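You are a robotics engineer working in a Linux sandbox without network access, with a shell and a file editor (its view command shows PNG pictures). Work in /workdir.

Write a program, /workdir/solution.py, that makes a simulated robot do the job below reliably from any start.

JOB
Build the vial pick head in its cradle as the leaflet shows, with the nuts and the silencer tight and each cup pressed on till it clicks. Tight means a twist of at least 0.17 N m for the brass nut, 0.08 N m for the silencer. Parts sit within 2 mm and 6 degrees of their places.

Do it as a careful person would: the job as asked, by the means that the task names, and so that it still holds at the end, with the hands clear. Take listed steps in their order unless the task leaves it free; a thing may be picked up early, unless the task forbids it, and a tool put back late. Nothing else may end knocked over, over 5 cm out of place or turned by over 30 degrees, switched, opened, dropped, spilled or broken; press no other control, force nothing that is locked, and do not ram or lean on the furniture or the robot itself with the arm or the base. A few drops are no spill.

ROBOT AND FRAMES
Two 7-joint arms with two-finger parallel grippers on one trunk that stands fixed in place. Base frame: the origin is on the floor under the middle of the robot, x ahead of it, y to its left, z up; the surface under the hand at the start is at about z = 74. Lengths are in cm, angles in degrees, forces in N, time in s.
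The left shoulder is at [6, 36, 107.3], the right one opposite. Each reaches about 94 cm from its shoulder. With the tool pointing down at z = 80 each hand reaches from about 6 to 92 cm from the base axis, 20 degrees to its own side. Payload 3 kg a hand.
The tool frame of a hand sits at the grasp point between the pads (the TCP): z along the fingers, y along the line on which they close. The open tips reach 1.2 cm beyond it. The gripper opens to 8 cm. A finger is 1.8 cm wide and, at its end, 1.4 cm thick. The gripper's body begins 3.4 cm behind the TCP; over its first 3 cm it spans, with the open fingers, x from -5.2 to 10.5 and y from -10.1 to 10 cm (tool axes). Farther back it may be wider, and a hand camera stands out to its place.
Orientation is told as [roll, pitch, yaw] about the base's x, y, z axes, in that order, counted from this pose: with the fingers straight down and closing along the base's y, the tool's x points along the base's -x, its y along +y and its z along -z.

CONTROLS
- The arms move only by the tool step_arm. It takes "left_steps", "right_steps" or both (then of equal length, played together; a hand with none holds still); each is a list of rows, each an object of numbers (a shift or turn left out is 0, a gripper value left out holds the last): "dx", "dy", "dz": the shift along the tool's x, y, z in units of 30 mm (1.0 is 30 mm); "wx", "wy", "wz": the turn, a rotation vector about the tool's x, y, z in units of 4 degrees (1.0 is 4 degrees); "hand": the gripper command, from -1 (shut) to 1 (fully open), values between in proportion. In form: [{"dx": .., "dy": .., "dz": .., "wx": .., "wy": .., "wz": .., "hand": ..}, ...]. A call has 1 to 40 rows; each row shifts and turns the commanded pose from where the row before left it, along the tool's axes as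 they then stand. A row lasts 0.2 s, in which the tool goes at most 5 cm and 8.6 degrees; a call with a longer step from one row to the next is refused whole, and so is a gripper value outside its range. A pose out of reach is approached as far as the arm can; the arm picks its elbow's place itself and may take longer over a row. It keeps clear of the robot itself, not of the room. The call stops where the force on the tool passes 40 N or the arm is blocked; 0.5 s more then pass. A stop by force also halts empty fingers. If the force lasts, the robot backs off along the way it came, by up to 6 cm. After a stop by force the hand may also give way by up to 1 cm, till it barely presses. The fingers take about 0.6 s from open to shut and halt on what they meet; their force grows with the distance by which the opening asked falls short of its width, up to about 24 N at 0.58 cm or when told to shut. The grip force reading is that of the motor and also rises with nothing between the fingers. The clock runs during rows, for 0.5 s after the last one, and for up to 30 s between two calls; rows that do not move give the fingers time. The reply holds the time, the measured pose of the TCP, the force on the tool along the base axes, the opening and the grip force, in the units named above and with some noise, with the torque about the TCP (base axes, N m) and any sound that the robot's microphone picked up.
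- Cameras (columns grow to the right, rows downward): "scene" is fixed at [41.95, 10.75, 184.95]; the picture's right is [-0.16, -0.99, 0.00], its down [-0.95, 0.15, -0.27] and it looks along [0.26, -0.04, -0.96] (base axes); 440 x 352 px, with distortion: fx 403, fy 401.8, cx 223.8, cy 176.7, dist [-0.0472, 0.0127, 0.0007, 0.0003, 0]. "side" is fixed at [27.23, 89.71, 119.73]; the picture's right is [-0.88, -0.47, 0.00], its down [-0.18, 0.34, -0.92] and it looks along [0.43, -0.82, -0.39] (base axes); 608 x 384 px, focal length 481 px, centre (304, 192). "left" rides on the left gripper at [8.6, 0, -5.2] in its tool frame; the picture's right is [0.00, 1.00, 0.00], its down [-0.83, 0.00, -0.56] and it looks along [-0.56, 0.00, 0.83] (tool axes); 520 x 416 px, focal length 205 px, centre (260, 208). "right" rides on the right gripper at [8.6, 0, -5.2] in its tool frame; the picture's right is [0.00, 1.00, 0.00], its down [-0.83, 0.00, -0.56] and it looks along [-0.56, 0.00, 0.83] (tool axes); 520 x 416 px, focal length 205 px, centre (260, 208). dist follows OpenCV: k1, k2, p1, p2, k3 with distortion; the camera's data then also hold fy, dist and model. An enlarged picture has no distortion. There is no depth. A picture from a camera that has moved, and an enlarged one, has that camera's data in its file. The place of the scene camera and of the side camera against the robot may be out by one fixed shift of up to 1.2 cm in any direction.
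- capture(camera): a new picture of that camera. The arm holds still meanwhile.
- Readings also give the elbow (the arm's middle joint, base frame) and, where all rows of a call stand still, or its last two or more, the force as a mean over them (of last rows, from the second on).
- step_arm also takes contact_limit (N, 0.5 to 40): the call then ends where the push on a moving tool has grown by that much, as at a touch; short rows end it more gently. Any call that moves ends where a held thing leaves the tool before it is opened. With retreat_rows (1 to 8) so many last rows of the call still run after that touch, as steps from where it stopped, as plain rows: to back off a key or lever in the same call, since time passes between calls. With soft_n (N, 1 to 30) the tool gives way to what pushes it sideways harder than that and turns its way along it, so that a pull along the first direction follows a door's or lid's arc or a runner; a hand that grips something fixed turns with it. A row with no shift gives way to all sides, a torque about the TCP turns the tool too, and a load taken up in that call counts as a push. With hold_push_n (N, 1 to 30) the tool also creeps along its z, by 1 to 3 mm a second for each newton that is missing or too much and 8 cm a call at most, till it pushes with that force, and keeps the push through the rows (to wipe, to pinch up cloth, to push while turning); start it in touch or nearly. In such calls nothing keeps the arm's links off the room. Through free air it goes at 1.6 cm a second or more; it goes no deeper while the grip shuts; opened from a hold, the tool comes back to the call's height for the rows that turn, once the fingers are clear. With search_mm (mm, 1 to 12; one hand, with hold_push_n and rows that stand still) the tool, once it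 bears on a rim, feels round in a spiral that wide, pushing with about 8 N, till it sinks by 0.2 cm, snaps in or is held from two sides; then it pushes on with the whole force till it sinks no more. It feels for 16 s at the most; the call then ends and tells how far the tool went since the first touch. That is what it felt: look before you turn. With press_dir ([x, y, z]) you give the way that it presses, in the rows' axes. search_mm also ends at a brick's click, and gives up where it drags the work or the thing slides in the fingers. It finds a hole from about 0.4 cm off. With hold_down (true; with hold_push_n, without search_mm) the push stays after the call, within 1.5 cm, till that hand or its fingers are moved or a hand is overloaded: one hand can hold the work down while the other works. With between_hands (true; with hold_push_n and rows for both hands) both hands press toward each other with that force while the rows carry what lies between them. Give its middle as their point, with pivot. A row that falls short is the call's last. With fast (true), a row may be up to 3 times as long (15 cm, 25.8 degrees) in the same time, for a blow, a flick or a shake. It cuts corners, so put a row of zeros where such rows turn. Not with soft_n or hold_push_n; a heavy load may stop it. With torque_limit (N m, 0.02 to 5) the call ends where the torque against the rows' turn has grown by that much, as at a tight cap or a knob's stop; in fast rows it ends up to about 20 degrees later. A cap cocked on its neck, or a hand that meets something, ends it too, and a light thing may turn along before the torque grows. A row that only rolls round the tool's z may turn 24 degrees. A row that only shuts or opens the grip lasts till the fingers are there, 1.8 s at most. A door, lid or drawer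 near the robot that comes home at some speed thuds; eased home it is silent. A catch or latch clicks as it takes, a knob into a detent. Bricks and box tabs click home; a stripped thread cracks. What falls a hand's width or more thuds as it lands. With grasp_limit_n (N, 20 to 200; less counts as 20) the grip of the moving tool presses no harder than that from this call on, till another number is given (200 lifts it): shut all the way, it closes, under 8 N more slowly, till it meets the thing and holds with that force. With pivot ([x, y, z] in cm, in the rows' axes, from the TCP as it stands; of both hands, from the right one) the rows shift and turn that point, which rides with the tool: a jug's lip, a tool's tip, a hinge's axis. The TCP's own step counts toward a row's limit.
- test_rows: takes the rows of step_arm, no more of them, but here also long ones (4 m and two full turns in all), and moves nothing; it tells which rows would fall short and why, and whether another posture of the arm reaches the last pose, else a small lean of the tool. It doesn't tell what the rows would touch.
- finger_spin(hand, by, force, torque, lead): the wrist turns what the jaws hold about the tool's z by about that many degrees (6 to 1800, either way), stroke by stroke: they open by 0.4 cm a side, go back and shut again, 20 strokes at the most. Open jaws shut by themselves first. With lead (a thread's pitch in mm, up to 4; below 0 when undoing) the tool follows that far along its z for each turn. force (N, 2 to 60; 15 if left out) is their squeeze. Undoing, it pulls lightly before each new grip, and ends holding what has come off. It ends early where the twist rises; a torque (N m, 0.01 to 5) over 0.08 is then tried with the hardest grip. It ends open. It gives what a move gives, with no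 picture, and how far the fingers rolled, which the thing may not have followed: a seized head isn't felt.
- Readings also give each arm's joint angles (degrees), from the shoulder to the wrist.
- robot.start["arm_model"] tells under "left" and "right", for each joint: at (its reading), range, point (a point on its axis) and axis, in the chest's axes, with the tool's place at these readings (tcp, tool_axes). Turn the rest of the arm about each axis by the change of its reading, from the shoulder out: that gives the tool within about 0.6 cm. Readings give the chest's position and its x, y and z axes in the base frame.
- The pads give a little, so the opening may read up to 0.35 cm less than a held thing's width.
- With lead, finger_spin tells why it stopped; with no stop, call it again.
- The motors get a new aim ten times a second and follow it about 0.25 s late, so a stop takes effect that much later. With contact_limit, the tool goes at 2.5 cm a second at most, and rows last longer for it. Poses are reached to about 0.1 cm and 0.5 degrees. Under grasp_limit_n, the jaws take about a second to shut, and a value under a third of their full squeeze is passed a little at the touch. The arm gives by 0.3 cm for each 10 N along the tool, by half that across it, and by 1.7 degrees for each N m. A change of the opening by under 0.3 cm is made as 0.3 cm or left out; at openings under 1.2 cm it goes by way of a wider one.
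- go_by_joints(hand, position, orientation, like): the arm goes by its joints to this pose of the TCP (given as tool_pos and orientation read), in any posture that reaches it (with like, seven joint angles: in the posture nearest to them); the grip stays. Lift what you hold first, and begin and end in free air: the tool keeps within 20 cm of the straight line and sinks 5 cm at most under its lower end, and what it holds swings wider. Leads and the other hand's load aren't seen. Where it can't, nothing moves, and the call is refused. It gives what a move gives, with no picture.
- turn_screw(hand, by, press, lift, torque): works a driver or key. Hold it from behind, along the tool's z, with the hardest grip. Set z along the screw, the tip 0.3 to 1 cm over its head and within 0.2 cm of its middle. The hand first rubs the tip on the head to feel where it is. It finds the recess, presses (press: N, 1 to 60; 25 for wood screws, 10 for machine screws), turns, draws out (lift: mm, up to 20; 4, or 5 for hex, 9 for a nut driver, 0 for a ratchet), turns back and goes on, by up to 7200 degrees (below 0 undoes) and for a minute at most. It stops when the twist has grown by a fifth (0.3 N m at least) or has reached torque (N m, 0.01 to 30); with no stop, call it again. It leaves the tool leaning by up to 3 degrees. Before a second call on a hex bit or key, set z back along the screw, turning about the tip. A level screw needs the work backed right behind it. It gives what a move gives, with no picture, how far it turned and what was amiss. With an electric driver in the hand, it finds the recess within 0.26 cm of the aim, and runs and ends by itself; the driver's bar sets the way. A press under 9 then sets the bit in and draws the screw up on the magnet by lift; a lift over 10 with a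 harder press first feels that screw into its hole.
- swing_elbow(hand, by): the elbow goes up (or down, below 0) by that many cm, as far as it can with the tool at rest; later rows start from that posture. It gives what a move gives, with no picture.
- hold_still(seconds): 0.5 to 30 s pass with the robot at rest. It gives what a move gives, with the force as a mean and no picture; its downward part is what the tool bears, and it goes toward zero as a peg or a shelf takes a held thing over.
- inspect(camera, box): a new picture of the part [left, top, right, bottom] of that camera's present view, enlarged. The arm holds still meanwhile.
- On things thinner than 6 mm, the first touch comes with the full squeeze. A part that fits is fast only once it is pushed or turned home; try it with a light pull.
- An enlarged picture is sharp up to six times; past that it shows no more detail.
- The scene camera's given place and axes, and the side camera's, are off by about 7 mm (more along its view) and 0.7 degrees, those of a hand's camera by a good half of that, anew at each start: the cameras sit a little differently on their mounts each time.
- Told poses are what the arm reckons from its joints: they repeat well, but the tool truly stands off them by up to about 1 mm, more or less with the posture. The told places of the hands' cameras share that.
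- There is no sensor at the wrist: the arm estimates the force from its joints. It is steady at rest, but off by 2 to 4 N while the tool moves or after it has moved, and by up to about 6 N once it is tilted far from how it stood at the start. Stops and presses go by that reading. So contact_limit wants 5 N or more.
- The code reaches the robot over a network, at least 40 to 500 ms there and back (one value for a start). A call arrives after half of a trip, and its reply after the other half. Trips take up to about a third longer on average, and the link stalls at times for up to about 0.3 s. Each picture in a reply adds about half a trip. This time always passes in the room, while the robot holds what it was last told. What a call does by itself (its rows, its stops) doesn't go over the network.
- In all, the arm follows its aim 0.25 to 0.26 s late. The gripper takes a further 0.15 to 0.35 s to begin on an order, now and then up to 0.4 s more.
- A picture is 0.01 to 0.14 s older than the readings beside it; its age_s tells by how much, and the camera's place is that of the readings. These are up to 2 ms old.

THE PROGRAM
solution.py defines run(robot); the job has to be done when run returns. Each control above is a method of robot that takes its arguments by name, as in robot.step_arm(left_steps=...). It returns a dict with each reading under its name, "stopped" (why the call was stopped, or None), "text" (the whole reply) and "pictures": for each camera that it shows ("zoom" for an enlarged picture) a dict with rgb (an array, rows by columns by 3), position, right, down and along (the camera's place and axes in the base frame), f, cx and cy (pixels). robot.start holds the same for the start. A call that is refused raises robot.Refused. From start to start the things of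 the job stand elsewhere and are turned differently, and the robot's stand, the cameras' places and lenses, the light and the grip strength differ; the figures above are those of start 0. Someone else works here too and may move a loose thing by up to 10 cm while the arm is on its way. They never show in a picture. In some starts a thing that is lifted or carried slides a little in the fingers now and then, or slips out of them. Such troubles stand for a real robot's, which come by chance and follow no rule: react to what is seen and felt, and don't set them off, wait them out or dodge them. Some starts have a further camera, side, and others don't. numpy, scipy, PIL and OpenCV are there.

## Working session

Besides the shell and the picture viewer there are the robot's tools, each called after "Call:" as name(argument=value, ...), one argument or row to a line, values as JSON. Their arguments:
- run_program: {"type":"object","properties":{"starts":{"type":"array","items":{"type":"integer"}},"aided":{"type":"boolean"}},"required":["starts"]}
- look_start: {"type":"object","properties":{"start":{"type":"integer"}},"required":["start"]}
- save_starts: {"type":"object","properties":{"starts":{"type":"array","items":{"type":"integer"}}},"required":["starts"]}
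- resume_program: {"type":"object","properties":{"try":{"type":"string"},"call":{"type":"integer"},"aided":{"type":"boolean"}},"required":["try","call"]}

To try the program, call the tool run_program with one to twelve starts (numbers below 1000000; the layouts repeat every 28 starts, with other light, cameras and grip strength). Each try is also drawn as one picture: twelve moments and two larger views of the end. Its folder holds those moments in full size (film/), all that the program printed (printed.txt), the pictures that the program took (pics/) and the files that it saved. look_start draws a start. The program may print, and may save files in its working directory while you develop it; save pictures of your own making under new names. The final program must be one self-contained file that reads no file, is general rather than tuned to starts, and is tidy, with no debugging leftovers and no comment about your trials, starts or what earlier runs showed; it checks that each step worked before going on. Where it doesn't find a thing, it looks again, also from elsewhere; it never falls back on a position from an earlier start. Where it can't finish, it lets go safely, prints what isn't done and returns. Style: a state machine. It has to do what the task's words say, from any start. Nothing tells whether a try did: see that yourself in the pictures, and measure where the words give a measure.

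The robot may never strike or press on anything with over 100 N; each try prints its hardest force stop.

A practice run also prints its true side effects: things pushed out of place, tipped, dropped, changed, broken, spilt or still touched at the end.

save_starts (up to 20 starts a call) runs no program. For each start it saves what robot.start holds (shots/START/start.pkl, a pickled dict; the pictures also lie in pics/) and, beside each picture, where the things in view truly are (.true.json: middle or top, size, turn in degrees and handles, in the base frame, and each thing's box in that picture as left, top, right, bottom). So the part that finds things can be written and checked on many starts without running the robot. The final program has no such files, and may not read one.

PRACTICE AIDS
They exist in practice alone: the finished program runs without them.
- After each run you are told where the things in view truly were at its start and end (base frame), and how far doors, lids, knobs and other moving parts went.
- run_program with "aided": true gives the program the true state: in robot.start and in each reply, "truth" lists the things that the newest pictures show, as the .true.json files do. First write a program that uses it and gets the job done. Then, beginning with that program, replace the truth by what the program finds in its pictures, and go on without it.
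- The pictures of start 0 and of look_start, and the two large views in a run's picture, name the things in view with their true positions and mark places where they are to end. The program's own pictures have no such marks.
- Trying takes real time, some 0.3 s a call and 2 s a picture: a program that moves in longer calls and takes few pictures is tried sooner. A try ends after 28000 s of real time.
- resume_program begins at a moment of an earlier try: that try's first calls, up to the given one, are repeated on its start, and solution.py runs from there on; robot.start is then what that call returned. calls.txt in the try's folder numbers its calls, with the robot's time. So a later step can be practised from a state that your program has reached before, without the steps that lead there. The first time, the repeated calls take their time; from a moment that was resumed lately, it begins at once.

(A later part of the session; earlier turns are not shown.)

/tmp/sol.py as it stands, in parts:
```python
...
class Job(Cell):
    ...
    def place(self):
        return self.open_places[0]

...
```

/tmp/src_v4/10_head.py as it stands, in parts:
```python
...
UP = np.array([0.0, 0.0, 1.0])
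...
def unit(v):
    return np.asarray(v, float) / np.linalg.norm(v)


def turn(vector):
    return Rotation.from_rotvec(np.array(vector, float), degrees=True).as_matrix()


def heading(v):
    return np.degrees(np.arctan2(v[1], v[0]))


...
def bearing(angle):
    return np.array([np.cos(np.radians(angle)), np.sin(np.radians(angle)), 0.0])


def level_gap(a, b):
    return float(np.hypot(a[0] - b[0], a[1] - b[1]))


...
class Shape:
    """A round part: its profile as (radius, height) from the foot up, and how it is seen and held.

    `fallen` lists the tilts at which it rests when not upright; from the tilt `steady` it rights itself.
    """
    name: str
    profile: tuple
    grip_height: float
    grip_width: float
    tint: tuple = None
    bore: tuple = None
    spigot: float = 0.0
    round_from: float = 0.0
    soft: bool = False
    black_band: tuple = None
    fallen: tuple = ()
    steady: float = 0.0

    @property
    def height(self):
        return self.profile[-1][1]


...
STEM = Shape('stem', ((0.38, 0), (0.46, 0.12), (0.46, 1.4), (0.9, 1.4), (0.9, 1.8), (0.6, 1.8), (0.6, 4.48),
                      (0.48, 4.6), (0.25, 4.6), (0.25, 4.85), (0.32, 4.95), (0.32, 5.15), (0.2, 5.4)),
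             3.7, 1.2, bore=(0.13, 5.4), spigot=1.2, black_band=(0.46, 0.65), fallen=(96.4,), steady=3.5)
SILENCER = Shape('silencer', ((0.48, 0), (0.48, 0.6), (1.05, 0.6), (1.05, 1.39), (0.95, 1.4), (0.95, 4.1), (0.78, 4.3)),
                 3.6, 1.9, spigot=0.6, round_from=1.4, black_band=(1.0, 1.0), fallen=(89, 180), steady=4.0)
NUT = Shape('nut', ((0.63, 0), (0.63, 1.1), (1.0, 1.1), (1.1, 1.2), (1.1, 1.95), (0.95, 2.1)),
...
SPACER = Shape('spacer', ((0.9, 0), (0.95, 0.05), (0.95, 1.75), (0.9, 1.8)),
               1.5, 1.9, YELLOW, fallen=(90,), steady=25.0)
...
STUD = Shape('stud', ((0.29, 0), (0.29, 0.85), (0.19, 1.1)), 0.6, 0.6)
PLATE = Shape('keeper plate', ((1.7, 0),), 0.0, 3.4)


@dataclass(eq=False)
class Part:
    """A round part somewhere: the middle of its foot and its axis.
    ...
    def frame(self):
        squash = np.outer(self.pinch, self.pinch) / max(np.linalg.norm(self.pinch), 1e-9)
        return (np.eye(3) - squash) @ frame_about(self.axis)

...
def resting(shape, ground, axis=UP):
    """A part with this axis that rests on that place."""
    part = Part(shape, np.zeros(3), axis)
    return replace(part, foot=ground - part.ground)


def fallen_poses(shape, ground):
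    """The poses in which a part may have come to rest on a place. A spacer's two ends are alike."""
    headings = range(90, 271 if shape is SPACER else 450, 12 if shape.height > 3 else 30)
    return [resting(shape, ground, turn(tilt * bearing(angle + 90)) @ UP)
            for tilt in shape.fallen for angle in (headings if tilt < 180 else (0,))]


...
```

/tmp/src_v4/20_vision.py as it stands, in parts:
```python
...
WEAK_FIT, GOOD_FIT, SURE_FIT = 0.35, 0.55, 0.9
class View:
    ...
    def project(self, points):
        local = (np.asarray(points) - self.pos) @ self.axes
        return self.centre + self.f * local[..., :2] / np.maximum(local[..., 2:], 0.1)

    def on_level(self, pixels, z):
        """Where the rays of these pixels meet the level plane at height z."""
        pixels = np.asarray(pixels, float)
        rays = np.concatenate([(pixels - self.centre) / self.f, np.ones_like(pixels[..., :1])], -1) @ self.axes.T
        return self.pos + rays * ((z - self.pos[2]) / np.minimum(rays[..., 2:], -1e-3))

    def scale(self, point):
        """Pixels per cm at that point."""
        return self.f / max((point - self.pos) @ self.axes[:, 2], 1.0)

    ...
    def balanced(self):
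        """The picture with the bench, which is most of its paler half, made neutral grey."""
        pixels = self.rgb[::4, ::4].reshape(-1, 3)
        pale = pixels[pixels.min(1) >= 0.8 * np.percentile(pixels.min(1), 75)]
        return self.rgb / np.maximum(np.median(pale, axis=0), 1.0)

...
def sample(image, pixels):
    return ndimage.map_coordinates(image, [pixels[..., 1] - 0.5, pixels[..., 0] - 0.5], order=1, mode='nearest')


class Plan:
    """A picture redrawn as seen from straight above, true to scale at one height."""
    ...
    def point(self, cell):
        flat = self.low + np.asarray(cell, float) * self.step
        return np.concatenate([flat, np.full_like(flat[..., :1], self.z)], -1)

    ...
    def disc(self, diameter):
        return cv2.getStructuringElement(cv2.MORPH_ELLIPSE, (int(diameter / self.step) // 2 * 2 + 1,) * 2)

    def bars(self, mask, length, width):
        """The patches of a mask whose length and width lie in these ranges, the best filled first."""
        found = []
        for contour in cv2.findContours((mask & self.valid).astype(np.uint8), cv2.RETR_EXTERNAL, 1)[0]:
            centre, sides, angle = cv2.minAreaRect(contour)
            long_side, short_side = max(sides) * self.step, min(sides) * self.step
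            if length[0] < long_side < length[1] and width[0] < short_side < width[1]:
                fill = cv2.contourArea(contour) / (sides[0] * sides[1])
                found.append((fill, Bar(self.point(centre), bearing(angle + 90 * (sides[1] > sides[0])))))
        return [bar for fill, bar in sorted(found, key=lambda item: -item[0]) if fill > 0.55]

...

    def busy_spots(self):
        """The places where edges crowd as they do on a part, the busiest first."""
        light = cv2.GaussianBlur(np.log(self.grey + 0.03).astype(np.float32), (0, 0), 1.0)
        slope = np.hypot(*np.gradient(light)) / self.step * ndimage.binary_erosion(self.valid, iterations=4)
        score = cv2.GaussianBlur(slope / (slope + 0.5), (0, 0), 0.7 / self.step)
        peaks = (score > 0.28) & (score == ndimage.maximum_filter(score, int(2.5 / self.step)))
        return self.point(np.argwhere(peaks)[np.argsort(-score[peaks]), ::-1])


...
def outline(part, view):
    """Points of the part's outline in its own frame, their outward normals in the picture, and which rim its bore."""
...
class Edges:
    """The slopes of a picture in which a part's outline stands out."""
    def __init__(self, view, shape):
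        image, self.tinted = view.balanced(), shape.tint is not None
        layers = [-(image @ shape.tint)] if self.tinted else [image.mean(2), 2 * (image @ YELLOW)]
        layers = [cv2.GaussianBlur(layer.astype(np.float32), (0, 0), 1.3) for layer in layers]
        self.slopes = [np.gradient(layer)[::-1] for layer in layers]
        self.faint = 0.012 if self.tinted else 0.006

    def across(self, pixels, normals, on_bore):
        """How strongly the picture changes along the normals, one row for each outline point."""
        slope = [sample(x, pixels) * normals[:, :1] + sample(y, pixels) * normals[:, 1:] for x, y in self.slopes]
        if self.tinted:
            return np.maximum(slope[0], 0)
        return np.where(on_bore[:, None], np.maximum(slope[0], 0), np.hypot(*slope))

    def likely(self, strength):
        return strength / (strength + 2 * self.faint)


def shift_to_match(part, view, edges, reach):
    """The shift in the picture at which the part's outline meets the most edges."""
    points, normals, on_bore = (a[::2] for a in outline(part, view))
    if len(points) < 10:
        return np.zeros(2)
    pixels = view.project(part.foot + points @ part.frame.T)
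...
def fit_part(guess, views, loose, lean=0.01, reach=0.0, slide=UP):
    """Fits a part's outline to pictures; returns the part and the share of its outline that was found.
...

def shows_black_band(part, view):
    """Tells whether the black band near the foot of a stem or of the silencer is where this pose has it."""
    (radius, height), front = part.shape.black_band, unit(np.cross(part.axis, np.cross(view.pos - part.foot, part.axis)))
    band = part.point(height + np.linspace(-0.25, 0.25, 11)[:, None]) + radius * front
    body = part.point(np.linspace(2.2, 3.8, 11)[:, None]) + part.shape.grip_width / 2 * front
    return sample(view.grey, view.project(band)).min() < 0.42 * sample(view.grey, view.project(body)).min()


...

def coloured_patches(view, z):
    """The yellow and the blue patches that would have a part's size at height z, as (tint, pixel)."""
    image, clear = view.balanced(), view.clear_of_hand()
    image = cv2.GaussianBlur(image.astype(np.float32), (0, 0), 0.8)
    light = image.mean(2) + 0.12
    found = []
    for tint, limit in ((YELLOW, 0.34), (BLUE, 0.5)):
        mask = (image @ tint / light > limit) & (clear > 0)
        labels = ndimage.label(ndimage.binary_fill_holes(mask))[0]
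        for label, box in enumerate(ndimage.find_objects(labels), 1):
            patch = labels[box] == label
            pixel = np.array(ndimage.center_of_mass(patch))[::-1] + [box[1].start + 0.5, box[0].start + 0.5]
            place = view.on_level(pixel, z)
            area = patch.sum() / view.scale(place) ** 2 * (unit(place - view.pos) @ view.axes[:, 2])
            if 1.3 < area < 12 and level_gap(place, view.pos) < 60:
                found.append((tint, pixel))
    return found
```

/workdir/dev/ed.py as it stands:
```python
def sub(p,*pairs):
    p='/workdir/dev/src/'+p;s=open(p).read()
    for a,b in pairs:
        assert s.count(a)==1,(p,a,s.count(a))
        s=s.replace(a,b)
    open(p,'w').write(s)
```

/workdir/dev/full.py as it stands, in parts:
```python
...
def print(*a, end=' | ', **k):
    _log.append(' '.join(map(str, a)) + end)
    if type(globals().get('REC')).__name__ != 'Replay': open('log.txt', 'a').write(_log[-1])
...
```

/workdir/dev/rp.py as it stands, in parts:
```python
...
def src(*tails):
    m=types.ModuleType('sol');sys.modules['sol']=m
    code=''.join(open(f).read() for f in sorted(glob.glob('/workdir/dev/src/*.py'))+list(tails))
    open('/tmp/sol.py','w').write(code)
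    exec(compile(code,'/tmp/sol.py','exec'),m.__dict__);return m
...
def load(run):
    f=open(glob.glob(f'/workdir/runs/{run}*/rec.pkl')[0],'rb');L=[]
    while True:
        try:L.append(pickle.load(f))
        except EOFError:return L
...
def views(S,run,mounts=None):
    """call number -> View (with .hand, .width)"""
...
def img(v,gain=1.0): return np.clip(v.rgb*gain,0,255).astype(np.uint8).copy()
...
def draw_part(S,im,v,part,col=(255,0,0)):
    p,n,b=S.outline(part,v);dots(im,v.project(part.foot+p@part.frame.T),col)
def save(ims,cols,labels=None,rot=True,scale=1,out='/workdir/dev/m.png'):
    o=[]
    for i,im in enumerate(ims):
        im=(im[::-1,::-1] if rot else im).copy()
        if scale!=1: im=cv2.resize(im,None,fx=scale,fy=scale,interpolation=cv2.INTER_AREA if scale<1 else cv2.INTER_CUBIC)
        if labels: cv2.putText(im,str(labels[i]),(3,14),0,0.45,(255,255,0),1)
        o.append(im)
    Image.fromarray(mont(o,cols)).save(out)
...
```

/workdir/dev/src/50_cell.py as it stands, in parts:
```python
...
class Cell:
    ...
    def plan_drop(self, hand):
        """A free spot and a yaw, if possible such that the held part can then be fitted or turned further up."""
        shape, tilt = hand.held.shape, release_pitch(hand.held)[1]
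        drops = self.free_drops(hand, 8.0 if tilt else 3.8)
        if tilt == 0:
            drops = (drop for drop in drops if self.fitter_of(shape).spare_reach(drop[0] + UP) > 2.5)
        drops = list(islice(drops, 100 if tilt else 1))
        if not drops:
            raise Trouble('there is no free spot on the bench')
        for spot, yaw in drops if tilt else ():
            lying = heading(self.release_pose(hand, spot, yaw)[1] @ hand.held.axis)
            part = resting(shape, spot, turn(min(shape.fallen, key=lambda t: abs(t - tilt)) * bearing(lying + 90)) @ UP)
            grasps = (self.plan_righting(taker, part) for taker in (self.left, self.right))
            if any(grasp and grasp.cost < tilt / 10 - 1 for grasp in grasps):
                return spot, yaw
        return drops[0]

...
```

View /workdir/dev/m.png

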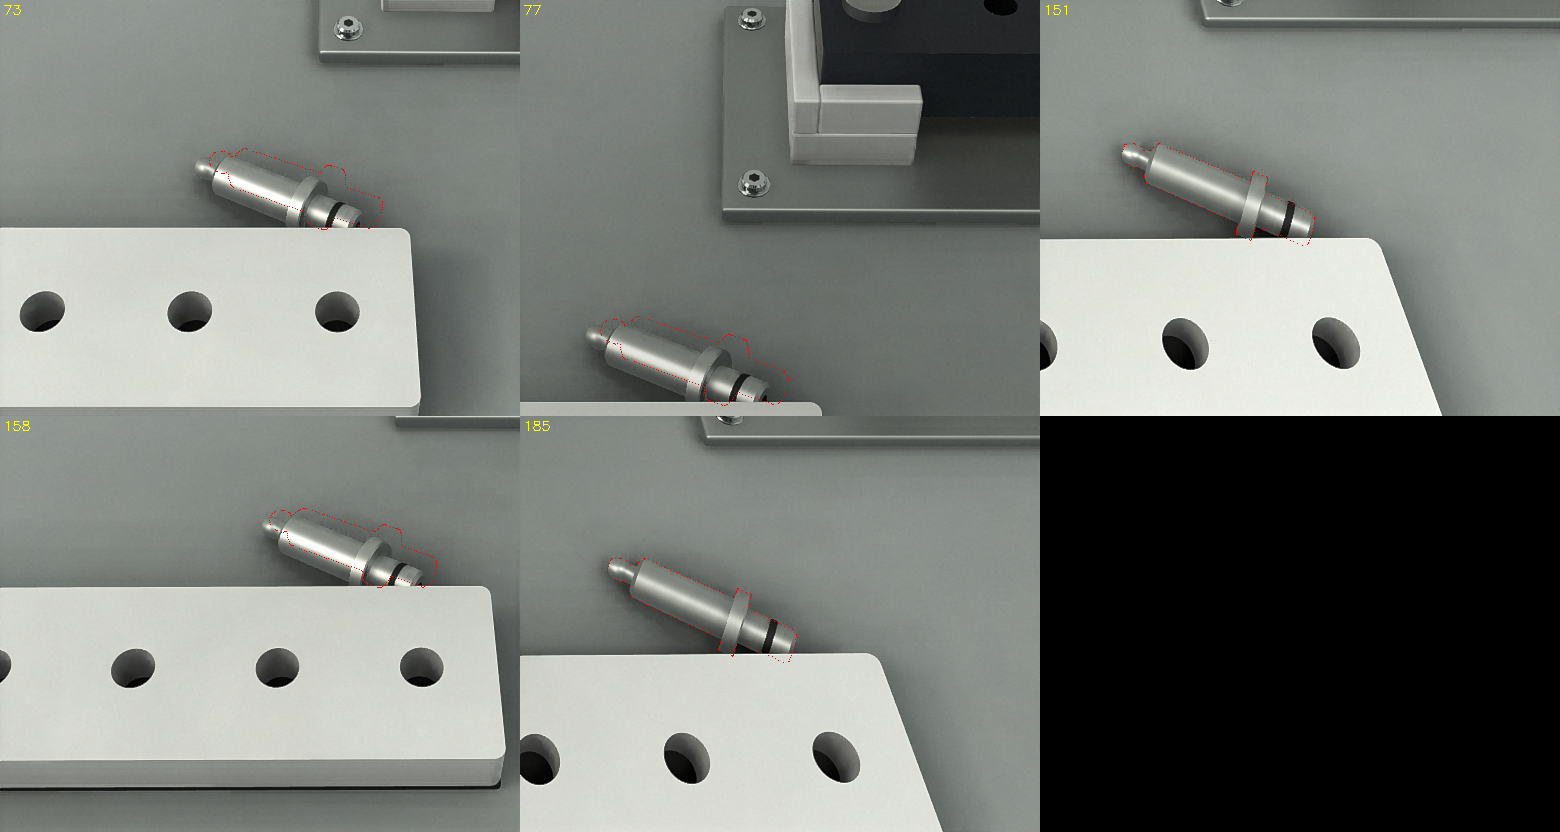

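```bash
cd /workdir/dev; python3 - <<'E'
from ed import sub
sub('10_head.py',
("    black_band: tuple = None\n",""),
("3.7, 1.2, bore=(0.13, 5.4), spigot=1.2, black_band=(0.46, 0.65), fallen=(96.4,), steady=3.5)","3.7, 1.2, bore=(0.13, 5.4), spigot=1.2, fallen=(96.4,), steady=3.5)"),
("3.6, 1.9, spigot=0.6, round_from=1.4, black_band=(1.0, 1.0), fallen=(89, 180), steady=4.0)","3.6, 1.9, spigot=0.6, round_from=1.4, fallen=(89, 180), steady=4.0)"),
("PLATE = Shape('keeper plate', ((1.7, 0),), 0.0, 3.4)\n","PLATE = Shape('keeper plate', ((1.7, 0),), 0.0, 3.4)\nSEAL_HEIGHT, HEXAGON_HEIGHT = 0.65, 1.0  # the black seal of a stem and the black hexagon of the silencer\n"),
("""def fallen_poses(shape, ground):
    \"\"\"The poses in which a part may have come to rest on a place. A spacer's two ends are alike.\"\"\"
    headings = range(90, 271 if shape is SPACER else 450, 12 if shape.height > 3 else 30)
    return [resting(shape, ground, turn(tilt * bearing(angle + 90)) @ UP)
""","""def tilted(tilt, toward):
    return turn(tilt * bearing(toward + 90)) @ UP


def fallen_poses(shape, ground):
    \"\"\"The poses in which a part may have come to rest on a place. A spacer's two ends are alike.\"\"\"
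    headings = range(90, 271 if shape is SPACER else 450, 12 if shape.height > 3 else 30)
    return [resting(shape, ground, tilted(tilt, angle))
"""))
s=open('src/20_vision.py').read()
a=s.index('def shows_black_band'); b=s.index('def coloured_patches')
s=s[:a]+'''def shows_hexagon(silencer, view):
    """Tells whether the silencer's black hexagon is where this pose has it."""
    front = unit(np.cross(silencer.axis, np.cross(view.pos - silencer.foot, silencer.axis)))
    hexagon, body = (view.project(silencer.point(np.linspace(low, high, 11)[:, None]) + front)
                     for low, high in ((HEXAGON_HEIGHT - 0.25, HEXAGON_HEIGHT + 0.25), (2.2, 3.8)))
    return sample(view.grey, hexagon).min() < 0.42 * sample(view.grey, body).min()


def fit_lying_stem(view, ground, reach):
    """Fits a stem that lies next to a place. Its sides are faint, so it is placed by its black seal."""
    guess = resting(STEM, ground, tilted(STEM.fallen[0], 0))
    plan = Plan(view, guess.point(SEAL_HEIGHT)[2], ground - reach - 3, ground + reach + 3, 0.04)
    black = plan.grey < 0.45 * cv2.morphologyEx(plan.grey, cv2.MORPH_CLOSE, plan.disc(0.45))
    edges, fits = Edges(view, STEM), [(guess, 0.0)]
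    for seal in plan.bars(black, (0.55, 1.2), (0.12, 0.5), 0.4)[:4]:
        axes = [tilted(STEM.fallen[0], heading(seal.along) + side + off) for side in (-90, 90) for off in range(-30, 31, 3)]
        stem = max((Part(STEM, seal.top - SEAL_HEIGHT * axis, axis) for axis in axes), key=edges.support)
        fits.append(fit_part(stem, [view], (0.06, 0.06, 0.03), np.array([1.5, 0.5])))
    part, share = max(fits, key=lambda fit: fit[1])
    return part, share + 0.2 * (len(fits) > 1)


def fit_resting(guess, view, reach):
    """Fits a part that rests on something; one that lies may also be turned a little."""
    if abs(guess.axis[2]) > 0.9:
        return fit_part(guess, [view], (1, 1, 0.03), reach=reach)
    if guess.shape is STEM:
        return fit_lying_stem(view, guess.ground, reach)
    part, share = fit_part(guess, [view], (1, 1, 0.05), np.array([10.0, 1.5]), reach)
    return part, share - 0.35 * (part.shape is SILENCER and not shows_hexagon(part, view))


def recognise(view, shapes, ground, reach):
    """The part of one of these shapes that rests next to a place, and how well it fits."""
    fits = [fit_resting(resting(shape, ground), view, reach) for shape in shapes]
    if max(share for _, share in fits) < SURE_FIT:
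        poses = [pose for shape in shapes for pose in fallen_poses(shape, ground)[:1 if shape is STEM else None]]
        fits += [(part, share - 0.05) for part, share in (fit_resting(pose, view, reach) for pose in poses)]
    return max(fits, key=lambda fit: fit[1])


'''+s[b:]
open('src/20_vision.py','w').write(s)
sub('20_vision.py',
("def bars(self, mask, length, width):","def bars(self, mask, length, width, least_fill=0.55):"),
("if fill > 0.55]","if fill > least_fill]"),
("        image, self.tinted = view.balanced(), shape.tint is not None\n","        self.view, self.tinted, image = view, shape.tint is not None, view.balanced()\n"),
("""        return strength / (strength + 2 * self.faint)
""","""        return strength / (strength + 2 * self.faint)

    def support(self, part):
        \"\"\"How well the part's outline lies on edges.\"\"\"
        points, normals, on_bore = outline(part, self.view)
        pixels = self.view.project(part.foot + points @ part.frame.T)
        return self.likely(self.across(pixels[:, None], normals, on_bore)).sum() / max(len(points), 100)
"""))
sub('50_cell.py',("turn(min(shape.fallen, key=lambda t: abs(t - tilt)) * bearing(lying + 90)) @ UP)","tilted(min(shape.fallen, key=lambda t: abs(t - tilt)), lying))"))
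E
cat > t25.py <<'E'
from rp import *
import pickle,time
S=src()
d=pickle.load(open('/workdir/runs/022_start7/snap_357_fetch.pkl','rb'))
M={h:np.array(d[h]['mount'][1]) for h in('left','right')}
ims=[];lab=[];up=[]
for run in ('026_start7','021_start7','020_start7'):
  V=views(S,run,M)
  for n,v in V.items():
    if v.f<300 or (run=='026_start7' and n<64): continue
    g=v.on_level(v.size/2,75.07)-S.UP
    if v.scale(g)<20: continue
    p,sh=S.fit_lying_stem(v,g,2.2)
    t=[t for t in v.truth if t['name']=='cup stem' and t['tilt']>50]
    near=t and S.level_gap(t[0]['centre'],g)<3.5
    if sh>0 or near:
        print(run[:3],n,g,'NEAR' if near else '',t and t[0]['centre'],p.middle,round(S.heading(p.axis)),round(sh,2))
        if sh>0.5 or near: im=img(v);draw_part(S,im,v,p);ims.append(im);lab.append(f'{n} {sh:.2f}')
save(ims[:24],6,lab,scale=0.5)
E
time python3 t25.py | awk '{ if ($NF>0.42 || /NEAR/) print; else n++ } END {print n, "weak"}'
```

```text
026 73 [65.69 27.14 74.07] NEAR [66.2, 26.8, 74.8] [60.16 24.41 74.88] -165 0.42
026 98 [93.88 -0.29 74.07]  [66.2, 26.8, 74.8] [98.78 -0.35 74.87] 94 0.56
026 122 [67.81  6.97 74.07]  [66.2, 26.8, 74.8] [64.08  8.67 74.86] 55 0.69
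026 129 [93.95 -1.84 74.07]  [66.2, 26.8, 74.8] [101.06   0.28  74.86] 16 0.53
026 134 [93.93  2.45 74.07]  [66.2, 26.8, 74.8] [101.09   0.26  74.88] 15 0.63
026 139 [67.72  7.11 74.07]  [66.2, 26.8, 74.8] [64.    8.71 74.87] 58 0.57
026 148 [63.05 26.42 74.07] NEAR [66.2, 26.8, 74.8] [61.   26.68 74.88] 121 0.33
026 151 [65.62 24.55 74.07] NEAR [66.2, 26.8, 74.8] [60.46 26.22 74.88] 140 0.45
026 158 [63.79 29.48 74.07] NEAR [66.3, 27.3, 74.8] [63.84 25.79 74.85] 25 0.38
026 160 [65.83 27.7  74.07] NEAR [66.3, 27.3, 74.8] [60.29 27.91 74.88] -154 0.41
026 173 [67.88  7.   74.07]  [66.3, 27.3, 74.8] [64.06  8.66 74.85] 59 0.63
026 182 [63.02 26.66 74.07] NEAR [66.3, 27.3, 74.8] [61.03 26.63 74.87] 122 0.34
026 185 [65.65 25.11 74.07] NEAR [66.3, 27.3, 74.8] [60.55 26.25 74.88] 138 0.45
026 192 [63.74 29.32 74.07] NEAR [66.3, 27.9, 74.8] [63.9  27.81 74.88] -31 0.4
026 194 [65.85 28.3  74.07] NEAR [66.3, 27.9, 74.8] [60.18 24.5  74.88] -166 0.42
026 229 [67.88  7.06 74.07]  [66.3, 27.9, 74.8] [64.07  8.75 74.88] 59 0.58
026 240 [93.96 -3.49 74.07]  [66.3, 27.9, 74.8] [99.69 -4.64 74.87] 69 0.67
026 251 [67.72  7.04 74.07]  [66.3, 27.9, 74.8] [64.53  9.28 74.87] 22 0.6
026 252 [80.59 -4.65 74.07]  [66.3, 27.9, 74.8] [80.93 -1.64 74.85] -76 0.59
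026 260 [94.03 -7.56 74.07]  [66.3, 27.9, 74.8] [99.76 -4.64 74.86] 67 0.62
026 268 [ 59.11 -21.39  74.07]  [66.3, 27.9, 74.8] [ 60.46 -20.28  74.85] -19 0.52
026 282 [93.65 -4.27 74.07]  [66.3, 27.9, 74.8] [100.76  -0.72  74.85] -14 0.5
026 283 [93.87 -0.45 74.07]  [66.3, 27.9, 74.8] [100.75  -3.04  74.86] -18 0.58
026 294 [80.54 -4.68 74.07]  [66.3, 27.9, 74.8] [76.83 -1.51 74.86] -116 0.57
026 300 [93.88  3.46 74.07]  [66.3, 27.9, 74.8] [101.02   5.17  74.86] -17 0.57
026 305 [67.66  7.1  74.07]  [66.3, 27.9, 74.8] [64.01  8.65 74.86] 57 0.66
026 306 [80.35 -4.64 74.07]  [66.3, 27.9, 74.8] [81.51 -1.48 74.86] -62 0.58
026 321 [ 58.96 -21.42  74.07]  [66.3, 27.9, 74.8] [ 60.47 -20.12  74.86] -14 0.48
026 323 [67.77  6.92 74.07]  [66.3, 27.9, 74.8] [64.01  8.65 74.87] 56 0.58
026 341 [ 59.11 -21.45  74.07]  [66.3, 27.9, 74.8] [ 60.52 -20.38  74.86] -15 0.5
026 343 [67.79  7.1  74.07]  [66.3, 27.9, 74.8] [64.05  8.68 74.87] 59 0.71
026 351 [80.39 -4.67 74.07]  [66.3, 27.9, 74.8] [76.82 -1.57 74.86] -116 0.58
026 357 [93.77  1.31 74.07]  [66.3, 27.9, 74.8] [100.97  -0.33  74.87] 3 0.49
026 362 [67.8   7.08 74.07]  [66.3, 27.9, 74.8] [64.14  8.62 74.88] 54 0.68
026 369 [94.77  8.61 74.07]  [66.3, 27.9, 74.8] [101.94   5.84  74.85] 3 0.57
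026 372 [93.91 -7.81 74.07]  [66.3, 27.9, 74.8] [99.6  -4.98 74.87] 69 0.69
026 379 [ 59.11 -21.41  74.07]  [66.3, 27.9, 74.8] [ 60.63 -19.65  74.86] -1 0.6
026 381 [67.87  7.14 74.07]  [66.3, 27.9, 74.8] [64.03  8.74 74.86] 58 0.69
021 19 [63.51 25.85 74.07] NEAR [66.6, 26.0, 74.8] [63.51 25.85 74.86] 0 0.0
021 21 [65.66 23.32 74.07] NEAR [66.6, 26.0, 74.8] [65.66 23.32 74.86] 0 0.0
021 33 [65.8  26.26 74.07] NEAR [66.6, 26.0, 74.8] [65.8  26.26 74.86] 0 0.0
021 44 [ 58.99 -21.45  74.07]  [66.6, 26.0, 74.8] [ 60.53 -19.73  74.86] -3 0.58
021 50 [62.96 26.3  74.07]  [66.6, 26.0, 74.8] [66.6  26.05 74.86] 66 0.91
021 53 [65.6  23.02 74.07] NEAR [66.6, 26.0, 74.8] [66.59 26.05 74.86] 65 0.95
021 85 [63.84 15.48 74.07]  [66.6, 26.0, 74.8] [62.56 14.9  74.86] -145 0.56
020 29 [63.31 42.46 74.07]  [66.6, 26.0, 74.8] [63.3  42.65 74.88] -28 0.49
15 weak
real	0m54.471s
user	0m47.427s
sys	0m7.001s
```

View /workdir/dev/m.png

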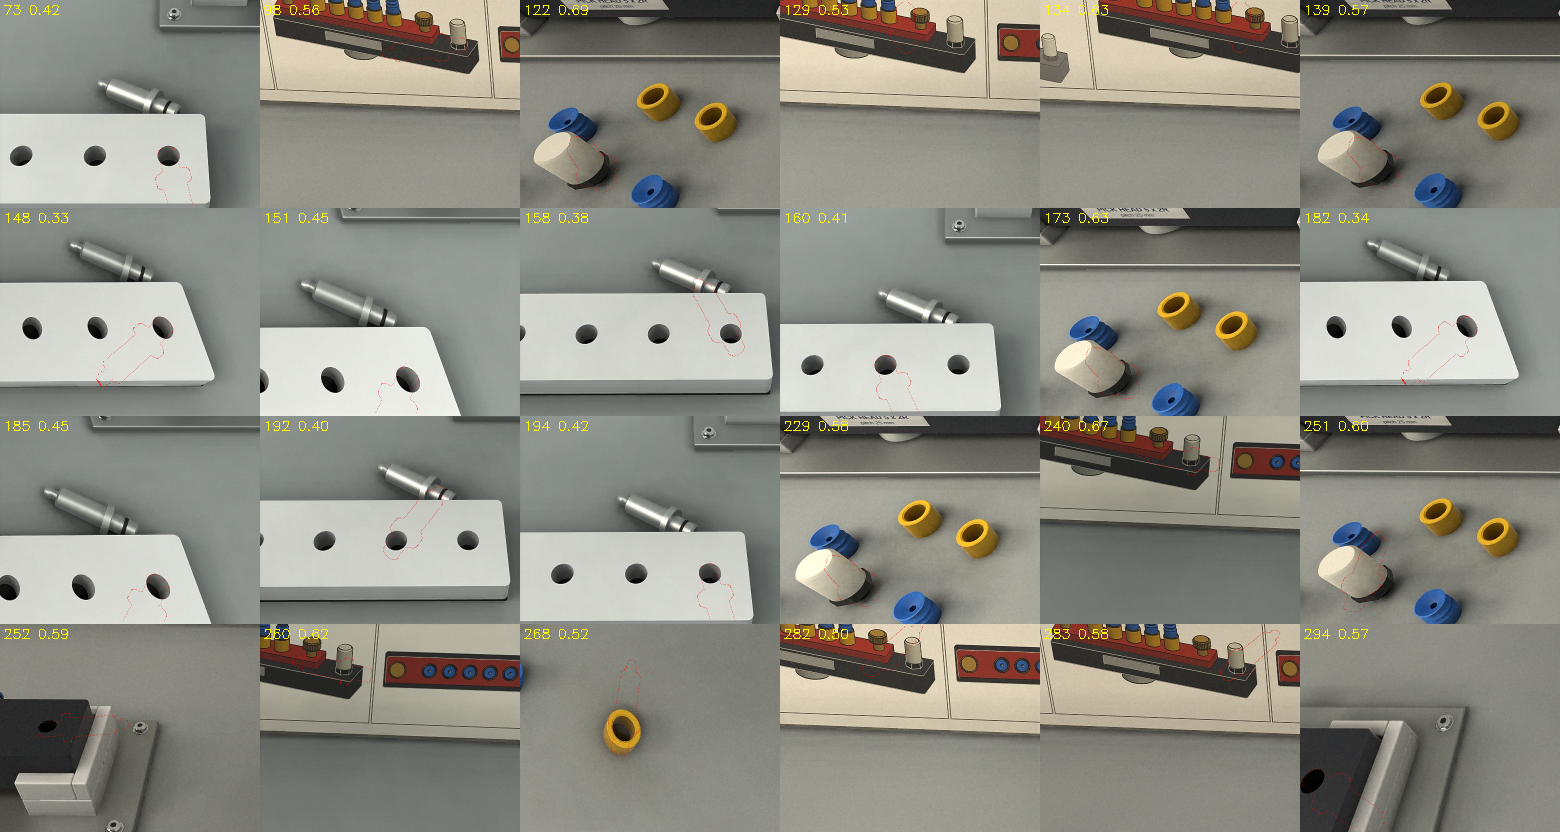

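```bash
cd /workdir/dev; python3 - <<'E'
from ed import sub
s=open('src/20_vision.py').read()
a=s.index('def fit_lying_stem'); b=s.index('def fit_resting')
s=s[:a]+'''def fit_lying_stem(view, ground, reach):
    """Fits a stem that lies next to a place. Its sides are faint, so it is placed by its black seal."""
    guess = resting(STEM, ground, tilted(STEM.fallen[0], 0))
    plan = Plan(view, guess.point(SEAL_HEIGHT)[2], ground - reach - 6, ground + reach + 6, 0.06)
    likeness, seal, toward = max((plan.stem_likeness(angle) for angle in range(0, 360, 5)), key=lambda best: best[0])
    print('like', round(likeness, 2), seal, toward)
    if likeness < 0.25:
        return guess, 0.0
    axes = [tilted(STEM.fallen[0], toward + off) for off in range(-12, 13, 2)]
    stem = max((Part(STEM, seal - SEAL_HEIGHT * axis, axis) for axis in axes), key=Edges(view, STEM).support)
    part, share = fit_part(stem, [view], (0.06, 0.06, 0.03), np.array([1.5, 0.5]))
    return part, share + 0.3


'''+s[b:]
open('src/20_vision.py','w').write(s)
sub('20_vision.py',
("def bars(self, mask, length, width, least_fill=0.55):","def bars(self, mask, length, width):"),
("if fill > least_fill]","if fill > 0.55]"),
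("""    def busy_spots(self):""","""    def stem_likeness(self, angle):
        \"\"\"How well and where a black seal, followed in this direction by a smooth, round, grey body, is shown.\"\"\"
        light = cv2.GaussianBlur(np.log(self.grey + 0.03).astype(np.float32), (0, 0), 0.04 / self.step)
        colour = np.where(self.valid, np.ptp(self.rgb, axis=2) / (self.grey + 0.1), 1.0)

        def beside(image, alongs, acrosses):
            shifts = np.array(list(product(alongs, acrosses))) @ turn(-UP * angle)[:2, :2] / self.step
            moved = [np.roll(image, -np.round(shift[::-1]).astype(int), (0, 1)) for shift in shifts]
            return np.reshape(moved, (len(alongs), len(acrosses), *image.shape))

        before, seal, after = beside(light, (-0.3, 0, 0.3), (-0.2, 0, 0.2))
        body = beside(light, (1.7, 2.2, 2.7, 3.2), (-0.4, -0.2, 0, 0.2, 0.4))
        score = np.minimum((np.minimum(before, after) - seal).mean(0), 4 * body.mean(0).std(0)) - 4 * body.std(0).mean(0)
        score -= 2 * beside(colour, (-0.3, 0.3, 2.0, 3.0), (0,)).max((0, 1))
        _, best, _, cell = cv2.minMaxLoc(score)
        return best, self.point(cell), angle

    def busy_spots(self):"""))
E
cat > t25.py <<'E'
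from rp import *
import pickle,time
S=src()
d=pickle.load(open('/workdir/runs/022_start7/snap_357_fetch.pkl','rb'))
M={h:np.array(d[h]['mount'][1]) for h in('left','right')}
ims=[];lab=[];up=[];out=[]
S.print=lambda *a: out.append(a)
for run in ('026_start7','021_start7','020_start7'):
  V=views(S,run,M)
  for n,v in V.items():
    if v.f<300 or (run=='026_start7' and (n<64 or n>260)): continue
    g=v.on_level(v.size/2,75.07)-S.UP
    if v.scale(g)<20: continue
    p,sh=S.fit_lying_stem(v,g,2.2); like=out[-1][1]
    t=[t for t in v.truth if t['name']=='cup stem' and t['tilt']>50]
    near=t and S.level_gap(t[0]['centre'],g)<4.5
    print(run[:3],n,'NEAR' if near else '',t and t[0]['centre'],p.middle,round(S.heading(p.axis)),round(sh,2),out[-1][2:],like)
    if sh>0 or near: im=img(v);draw_part(S,im,v,p);ims.append(im);lab.append(f'{n} {sh:.2f}')
save(ims[:24],6,lab,scale=0.5)
E
time python3 t25.py | awk '{ if ($NF>0.0 || /NEAR/) print; else n++ } END {print n, "weak"}'
```

```text
< truncated: earlier output is in /tmp/bash_jobs.1000/dc3d8ef167a8/stdout >
[71.48 19.08 74.88] -86 0.7 (array([71.2 , 21.12, 75.09]), 270) 2.2
026 193  [66.3, 27.9, 74.8] [61.02 34.55 74.85] -12 0.38 (array([59.13, 34.97, 75.09]), 0) 0.8
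026 194 NEAR [66.3, 27.9, 74.8] [66.82 27.96 74.87] 56 0.72 (array([65.57, 26.34, 75.09]), 60) 1.07
026 195  [66.3, 27.9, 74.8] [48.22 44.17 74.86] 85 0.61 (array([47.99, 42.16, 75.09]), 90) 0.28
026 196  [66.3, 27.9, 74.8] [51.1  39.94 74.86] 76 0.53 (array([50.48, 38.  , 75.09]), 80) 0.5
026 197  [66.3, 27.9, 74.8] [51.34 39.94 74.87] 71 0.59 (array([50.54, 38.01, 75.09]), 80) 0.5
026 198  [66.3, 27.9, 74.8] [66.82 27.97 74.87] 56 0.81 (array([65.63, 26.29, 75.09]), 60) 1.06
026 199  [66.3, 27.9, 74.8] [51.89  6.59 74.86] 0 0.0 (array([52.57,  3.19, 75.09]), 110) 0.03
026 200  [66.3, 27.9, 74.8] [79.59 30.74 74.87] 79 0.35 (array([79.2 , 28.74, 75.09]), 85) 2.19
026 201  [66.3, 27.9, 74.8] [71.52 10.6  74.86] 0 0.0 (array([74.78, 13.08, 75.09]), 135) 0.07
026 205  [66.3, 27.9, 74.8] [ 64.69 -15.46  74.87] -95 0.58 (array([ 64.9 , -13.45,  75.09]), 270) 3.16
026 206  [66.3, 27.9, 74.8] [72.06 -4.53 74.86] 85 0.78 (array([71.86, -6.6 , 75.09]), 90) 0.33
026 207  [66.3, 27.9, 74.8] [70.97 -2.75 74.86] -93 0.81 (array([71.15, -0.74, 75.09]), 270) 0.93
026 208  [66.3, 27.9, 74.8] [71.75  0.49 74.86] 0 0.0 (array([72.07, -5.43, 75.09]), 90) 0.25
026 209  [66.3, 27.9, 74.8] [71.57 11.65 74.87] -86 0.63 (array([71.43, 13.66, 75.09]), 270) 1.08
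026 210  [66.3, 27.9, 74.8] [ 88.56 -10.54  74.86] 89 0.62 (array([ 88.49, -12.58,  75.09]), 90) 3.46
026 211  [66.3, 27.9, 74.8] [85.72  6.49 74.87] 92 0.52 (array([85.78,  4.45, 75.09]), 100) 0.69
026 212  [66.3, 27.9, 74.8] [96.67  8.56 74.84] 26 0.69 (array([94.96,  7.55, 75.09]), 20) 0.28
026 216  [66.3, 27.9, 74.8] [99.17  5.13 74.86] 84 0.4 (array([99.02,  3.04, 75.09]), 75) 2.55
026 217  [66.3, 27.9, 74.8] [98.09 15.64 74.87] 84 0.6 (array([97.81, 13.63, 75.09]), 85) 1.26
026 218  [66.3, 27.9, 74.8] [97.02 -5.32 74.88] 63 0.37 (array([96.04, -7.14, 75.09]), 75) 0.29
026 219  [66.3, 27.9, 74.8] [94.96 16.39 74.86] 0 0.0 (array([102.84,  17.13,  75.09]), 85) 0.13
026 220  [66.3, 27.9, 74.8] [102.01   8.95  74.88] 99 0.51 (array([102.25,   6.95,  75.09]), 90) 0.48
026 221  [66.3, 27.9, 74.8] [101.81  -9.28  74.85] -72 0.51 (array([101.24,  -7.38,  75.09]), 275) 0.27
026 222  [66.3, 27.9, 74.8] [101.81  -9.3   74.85] -73 0.48 (array([101.24,  -7.4 ,  75.09]), 275) 0.33
026 223  [66.3, 27.9, 74.8] [94.75 20.63 74.86] 0 0.0 (array([102.87,  18.31,  75.09]), 265) 0.12
026 227  [66.3, 27.9, 74.8] [ 65.21 -11.43  74.86] 80 0.69 (array([ 64.87, -13.45,  75.09]), 90) 0.74
026 228  [66.3, 27.9, 74.8] [80.37 -8.48 74.87] -73 0.53 (array([79.76, -6.55, 75.09]), 275) 0.28
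026 229  [66.3, 27.9, 74.8] [70.93 -2.95 74.87] -93 0.73 (array([70.96, -0.9 , 75.09]), 270) 0.74
026 230  [66.3, 27.9, 74.8] [72.15 -5.66 74.87] -90 0.75 (array([72.15, -3.63, 75.09]), 270) 0.75
026 231  [66.3, 27.9, 74.8] [72.11 -4.47 74.87] 84 0.81 (array([71.83, -6.58, 75.09]), 90) 0.26
026 232  [66.3, 27.9, 74.8] [ 88.62 -10.76  74.86] 86 0.61 (array([ 88.5 , -12.75,  75.09]), 90) 3.37
026 233  [66.3, 27.9, 74.8] [101.14 -10.4   74.89] -111 0.67 (array([101.79,  -8.5 ,  75.09]), 250) 0.82
026 237  [66.3, 27.9, 74.8] [99.38  5.58 74.86] 83 0.4 (array([99.15,  3.59, 75.09]), 75) 2.52
026 238  [66.3, 27.9, 74.8] [96.4  -4.35 74.86] 83 0.36 (array([96.17, -6.35, 75.09]), 75) 2.53
026 239  [66.3, 27.9, 74.8] [96.94  1.93 74.86] 64 0.3 (array([96.05,  0.1 , 75.09]), 70) 0.38
026 240  [66.3, 27.9, 74.8] [97.81  6.65 74.86] 73 0.36 (array([97.22,  4.69, 75.09]), 85) 2.5
026 241  [66.3, 27.9, 74.8] [99.58  1.01 74.87] 65 0.8 (array([98.6 , -0.81, 75.09]), 75) 1.56
026 242  [66.3, 27.9, 74.8] [96.35 -7.28 74.86] -15 0.56 (array([94.41, -6.69, 75.09]), 345) 0.25
026 243  [66.3, 27.9, 74.8] [ 88.38 -20.41  74.86] 142 0.33 (array([ 90.  , -21.65,  75.09]), 150) 0.38
026 244  [66.3, 27.9, 74.8] [95.06 14.32 74.88] 91 0.73 (array([95.  , 12.28, 75.09]), 95) 0.6
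026 248  [66.3, 27.9,
Still running in the background as job /tmp/bash_jobs.1000/dc3d8ef167a8 (pid 5135).
```

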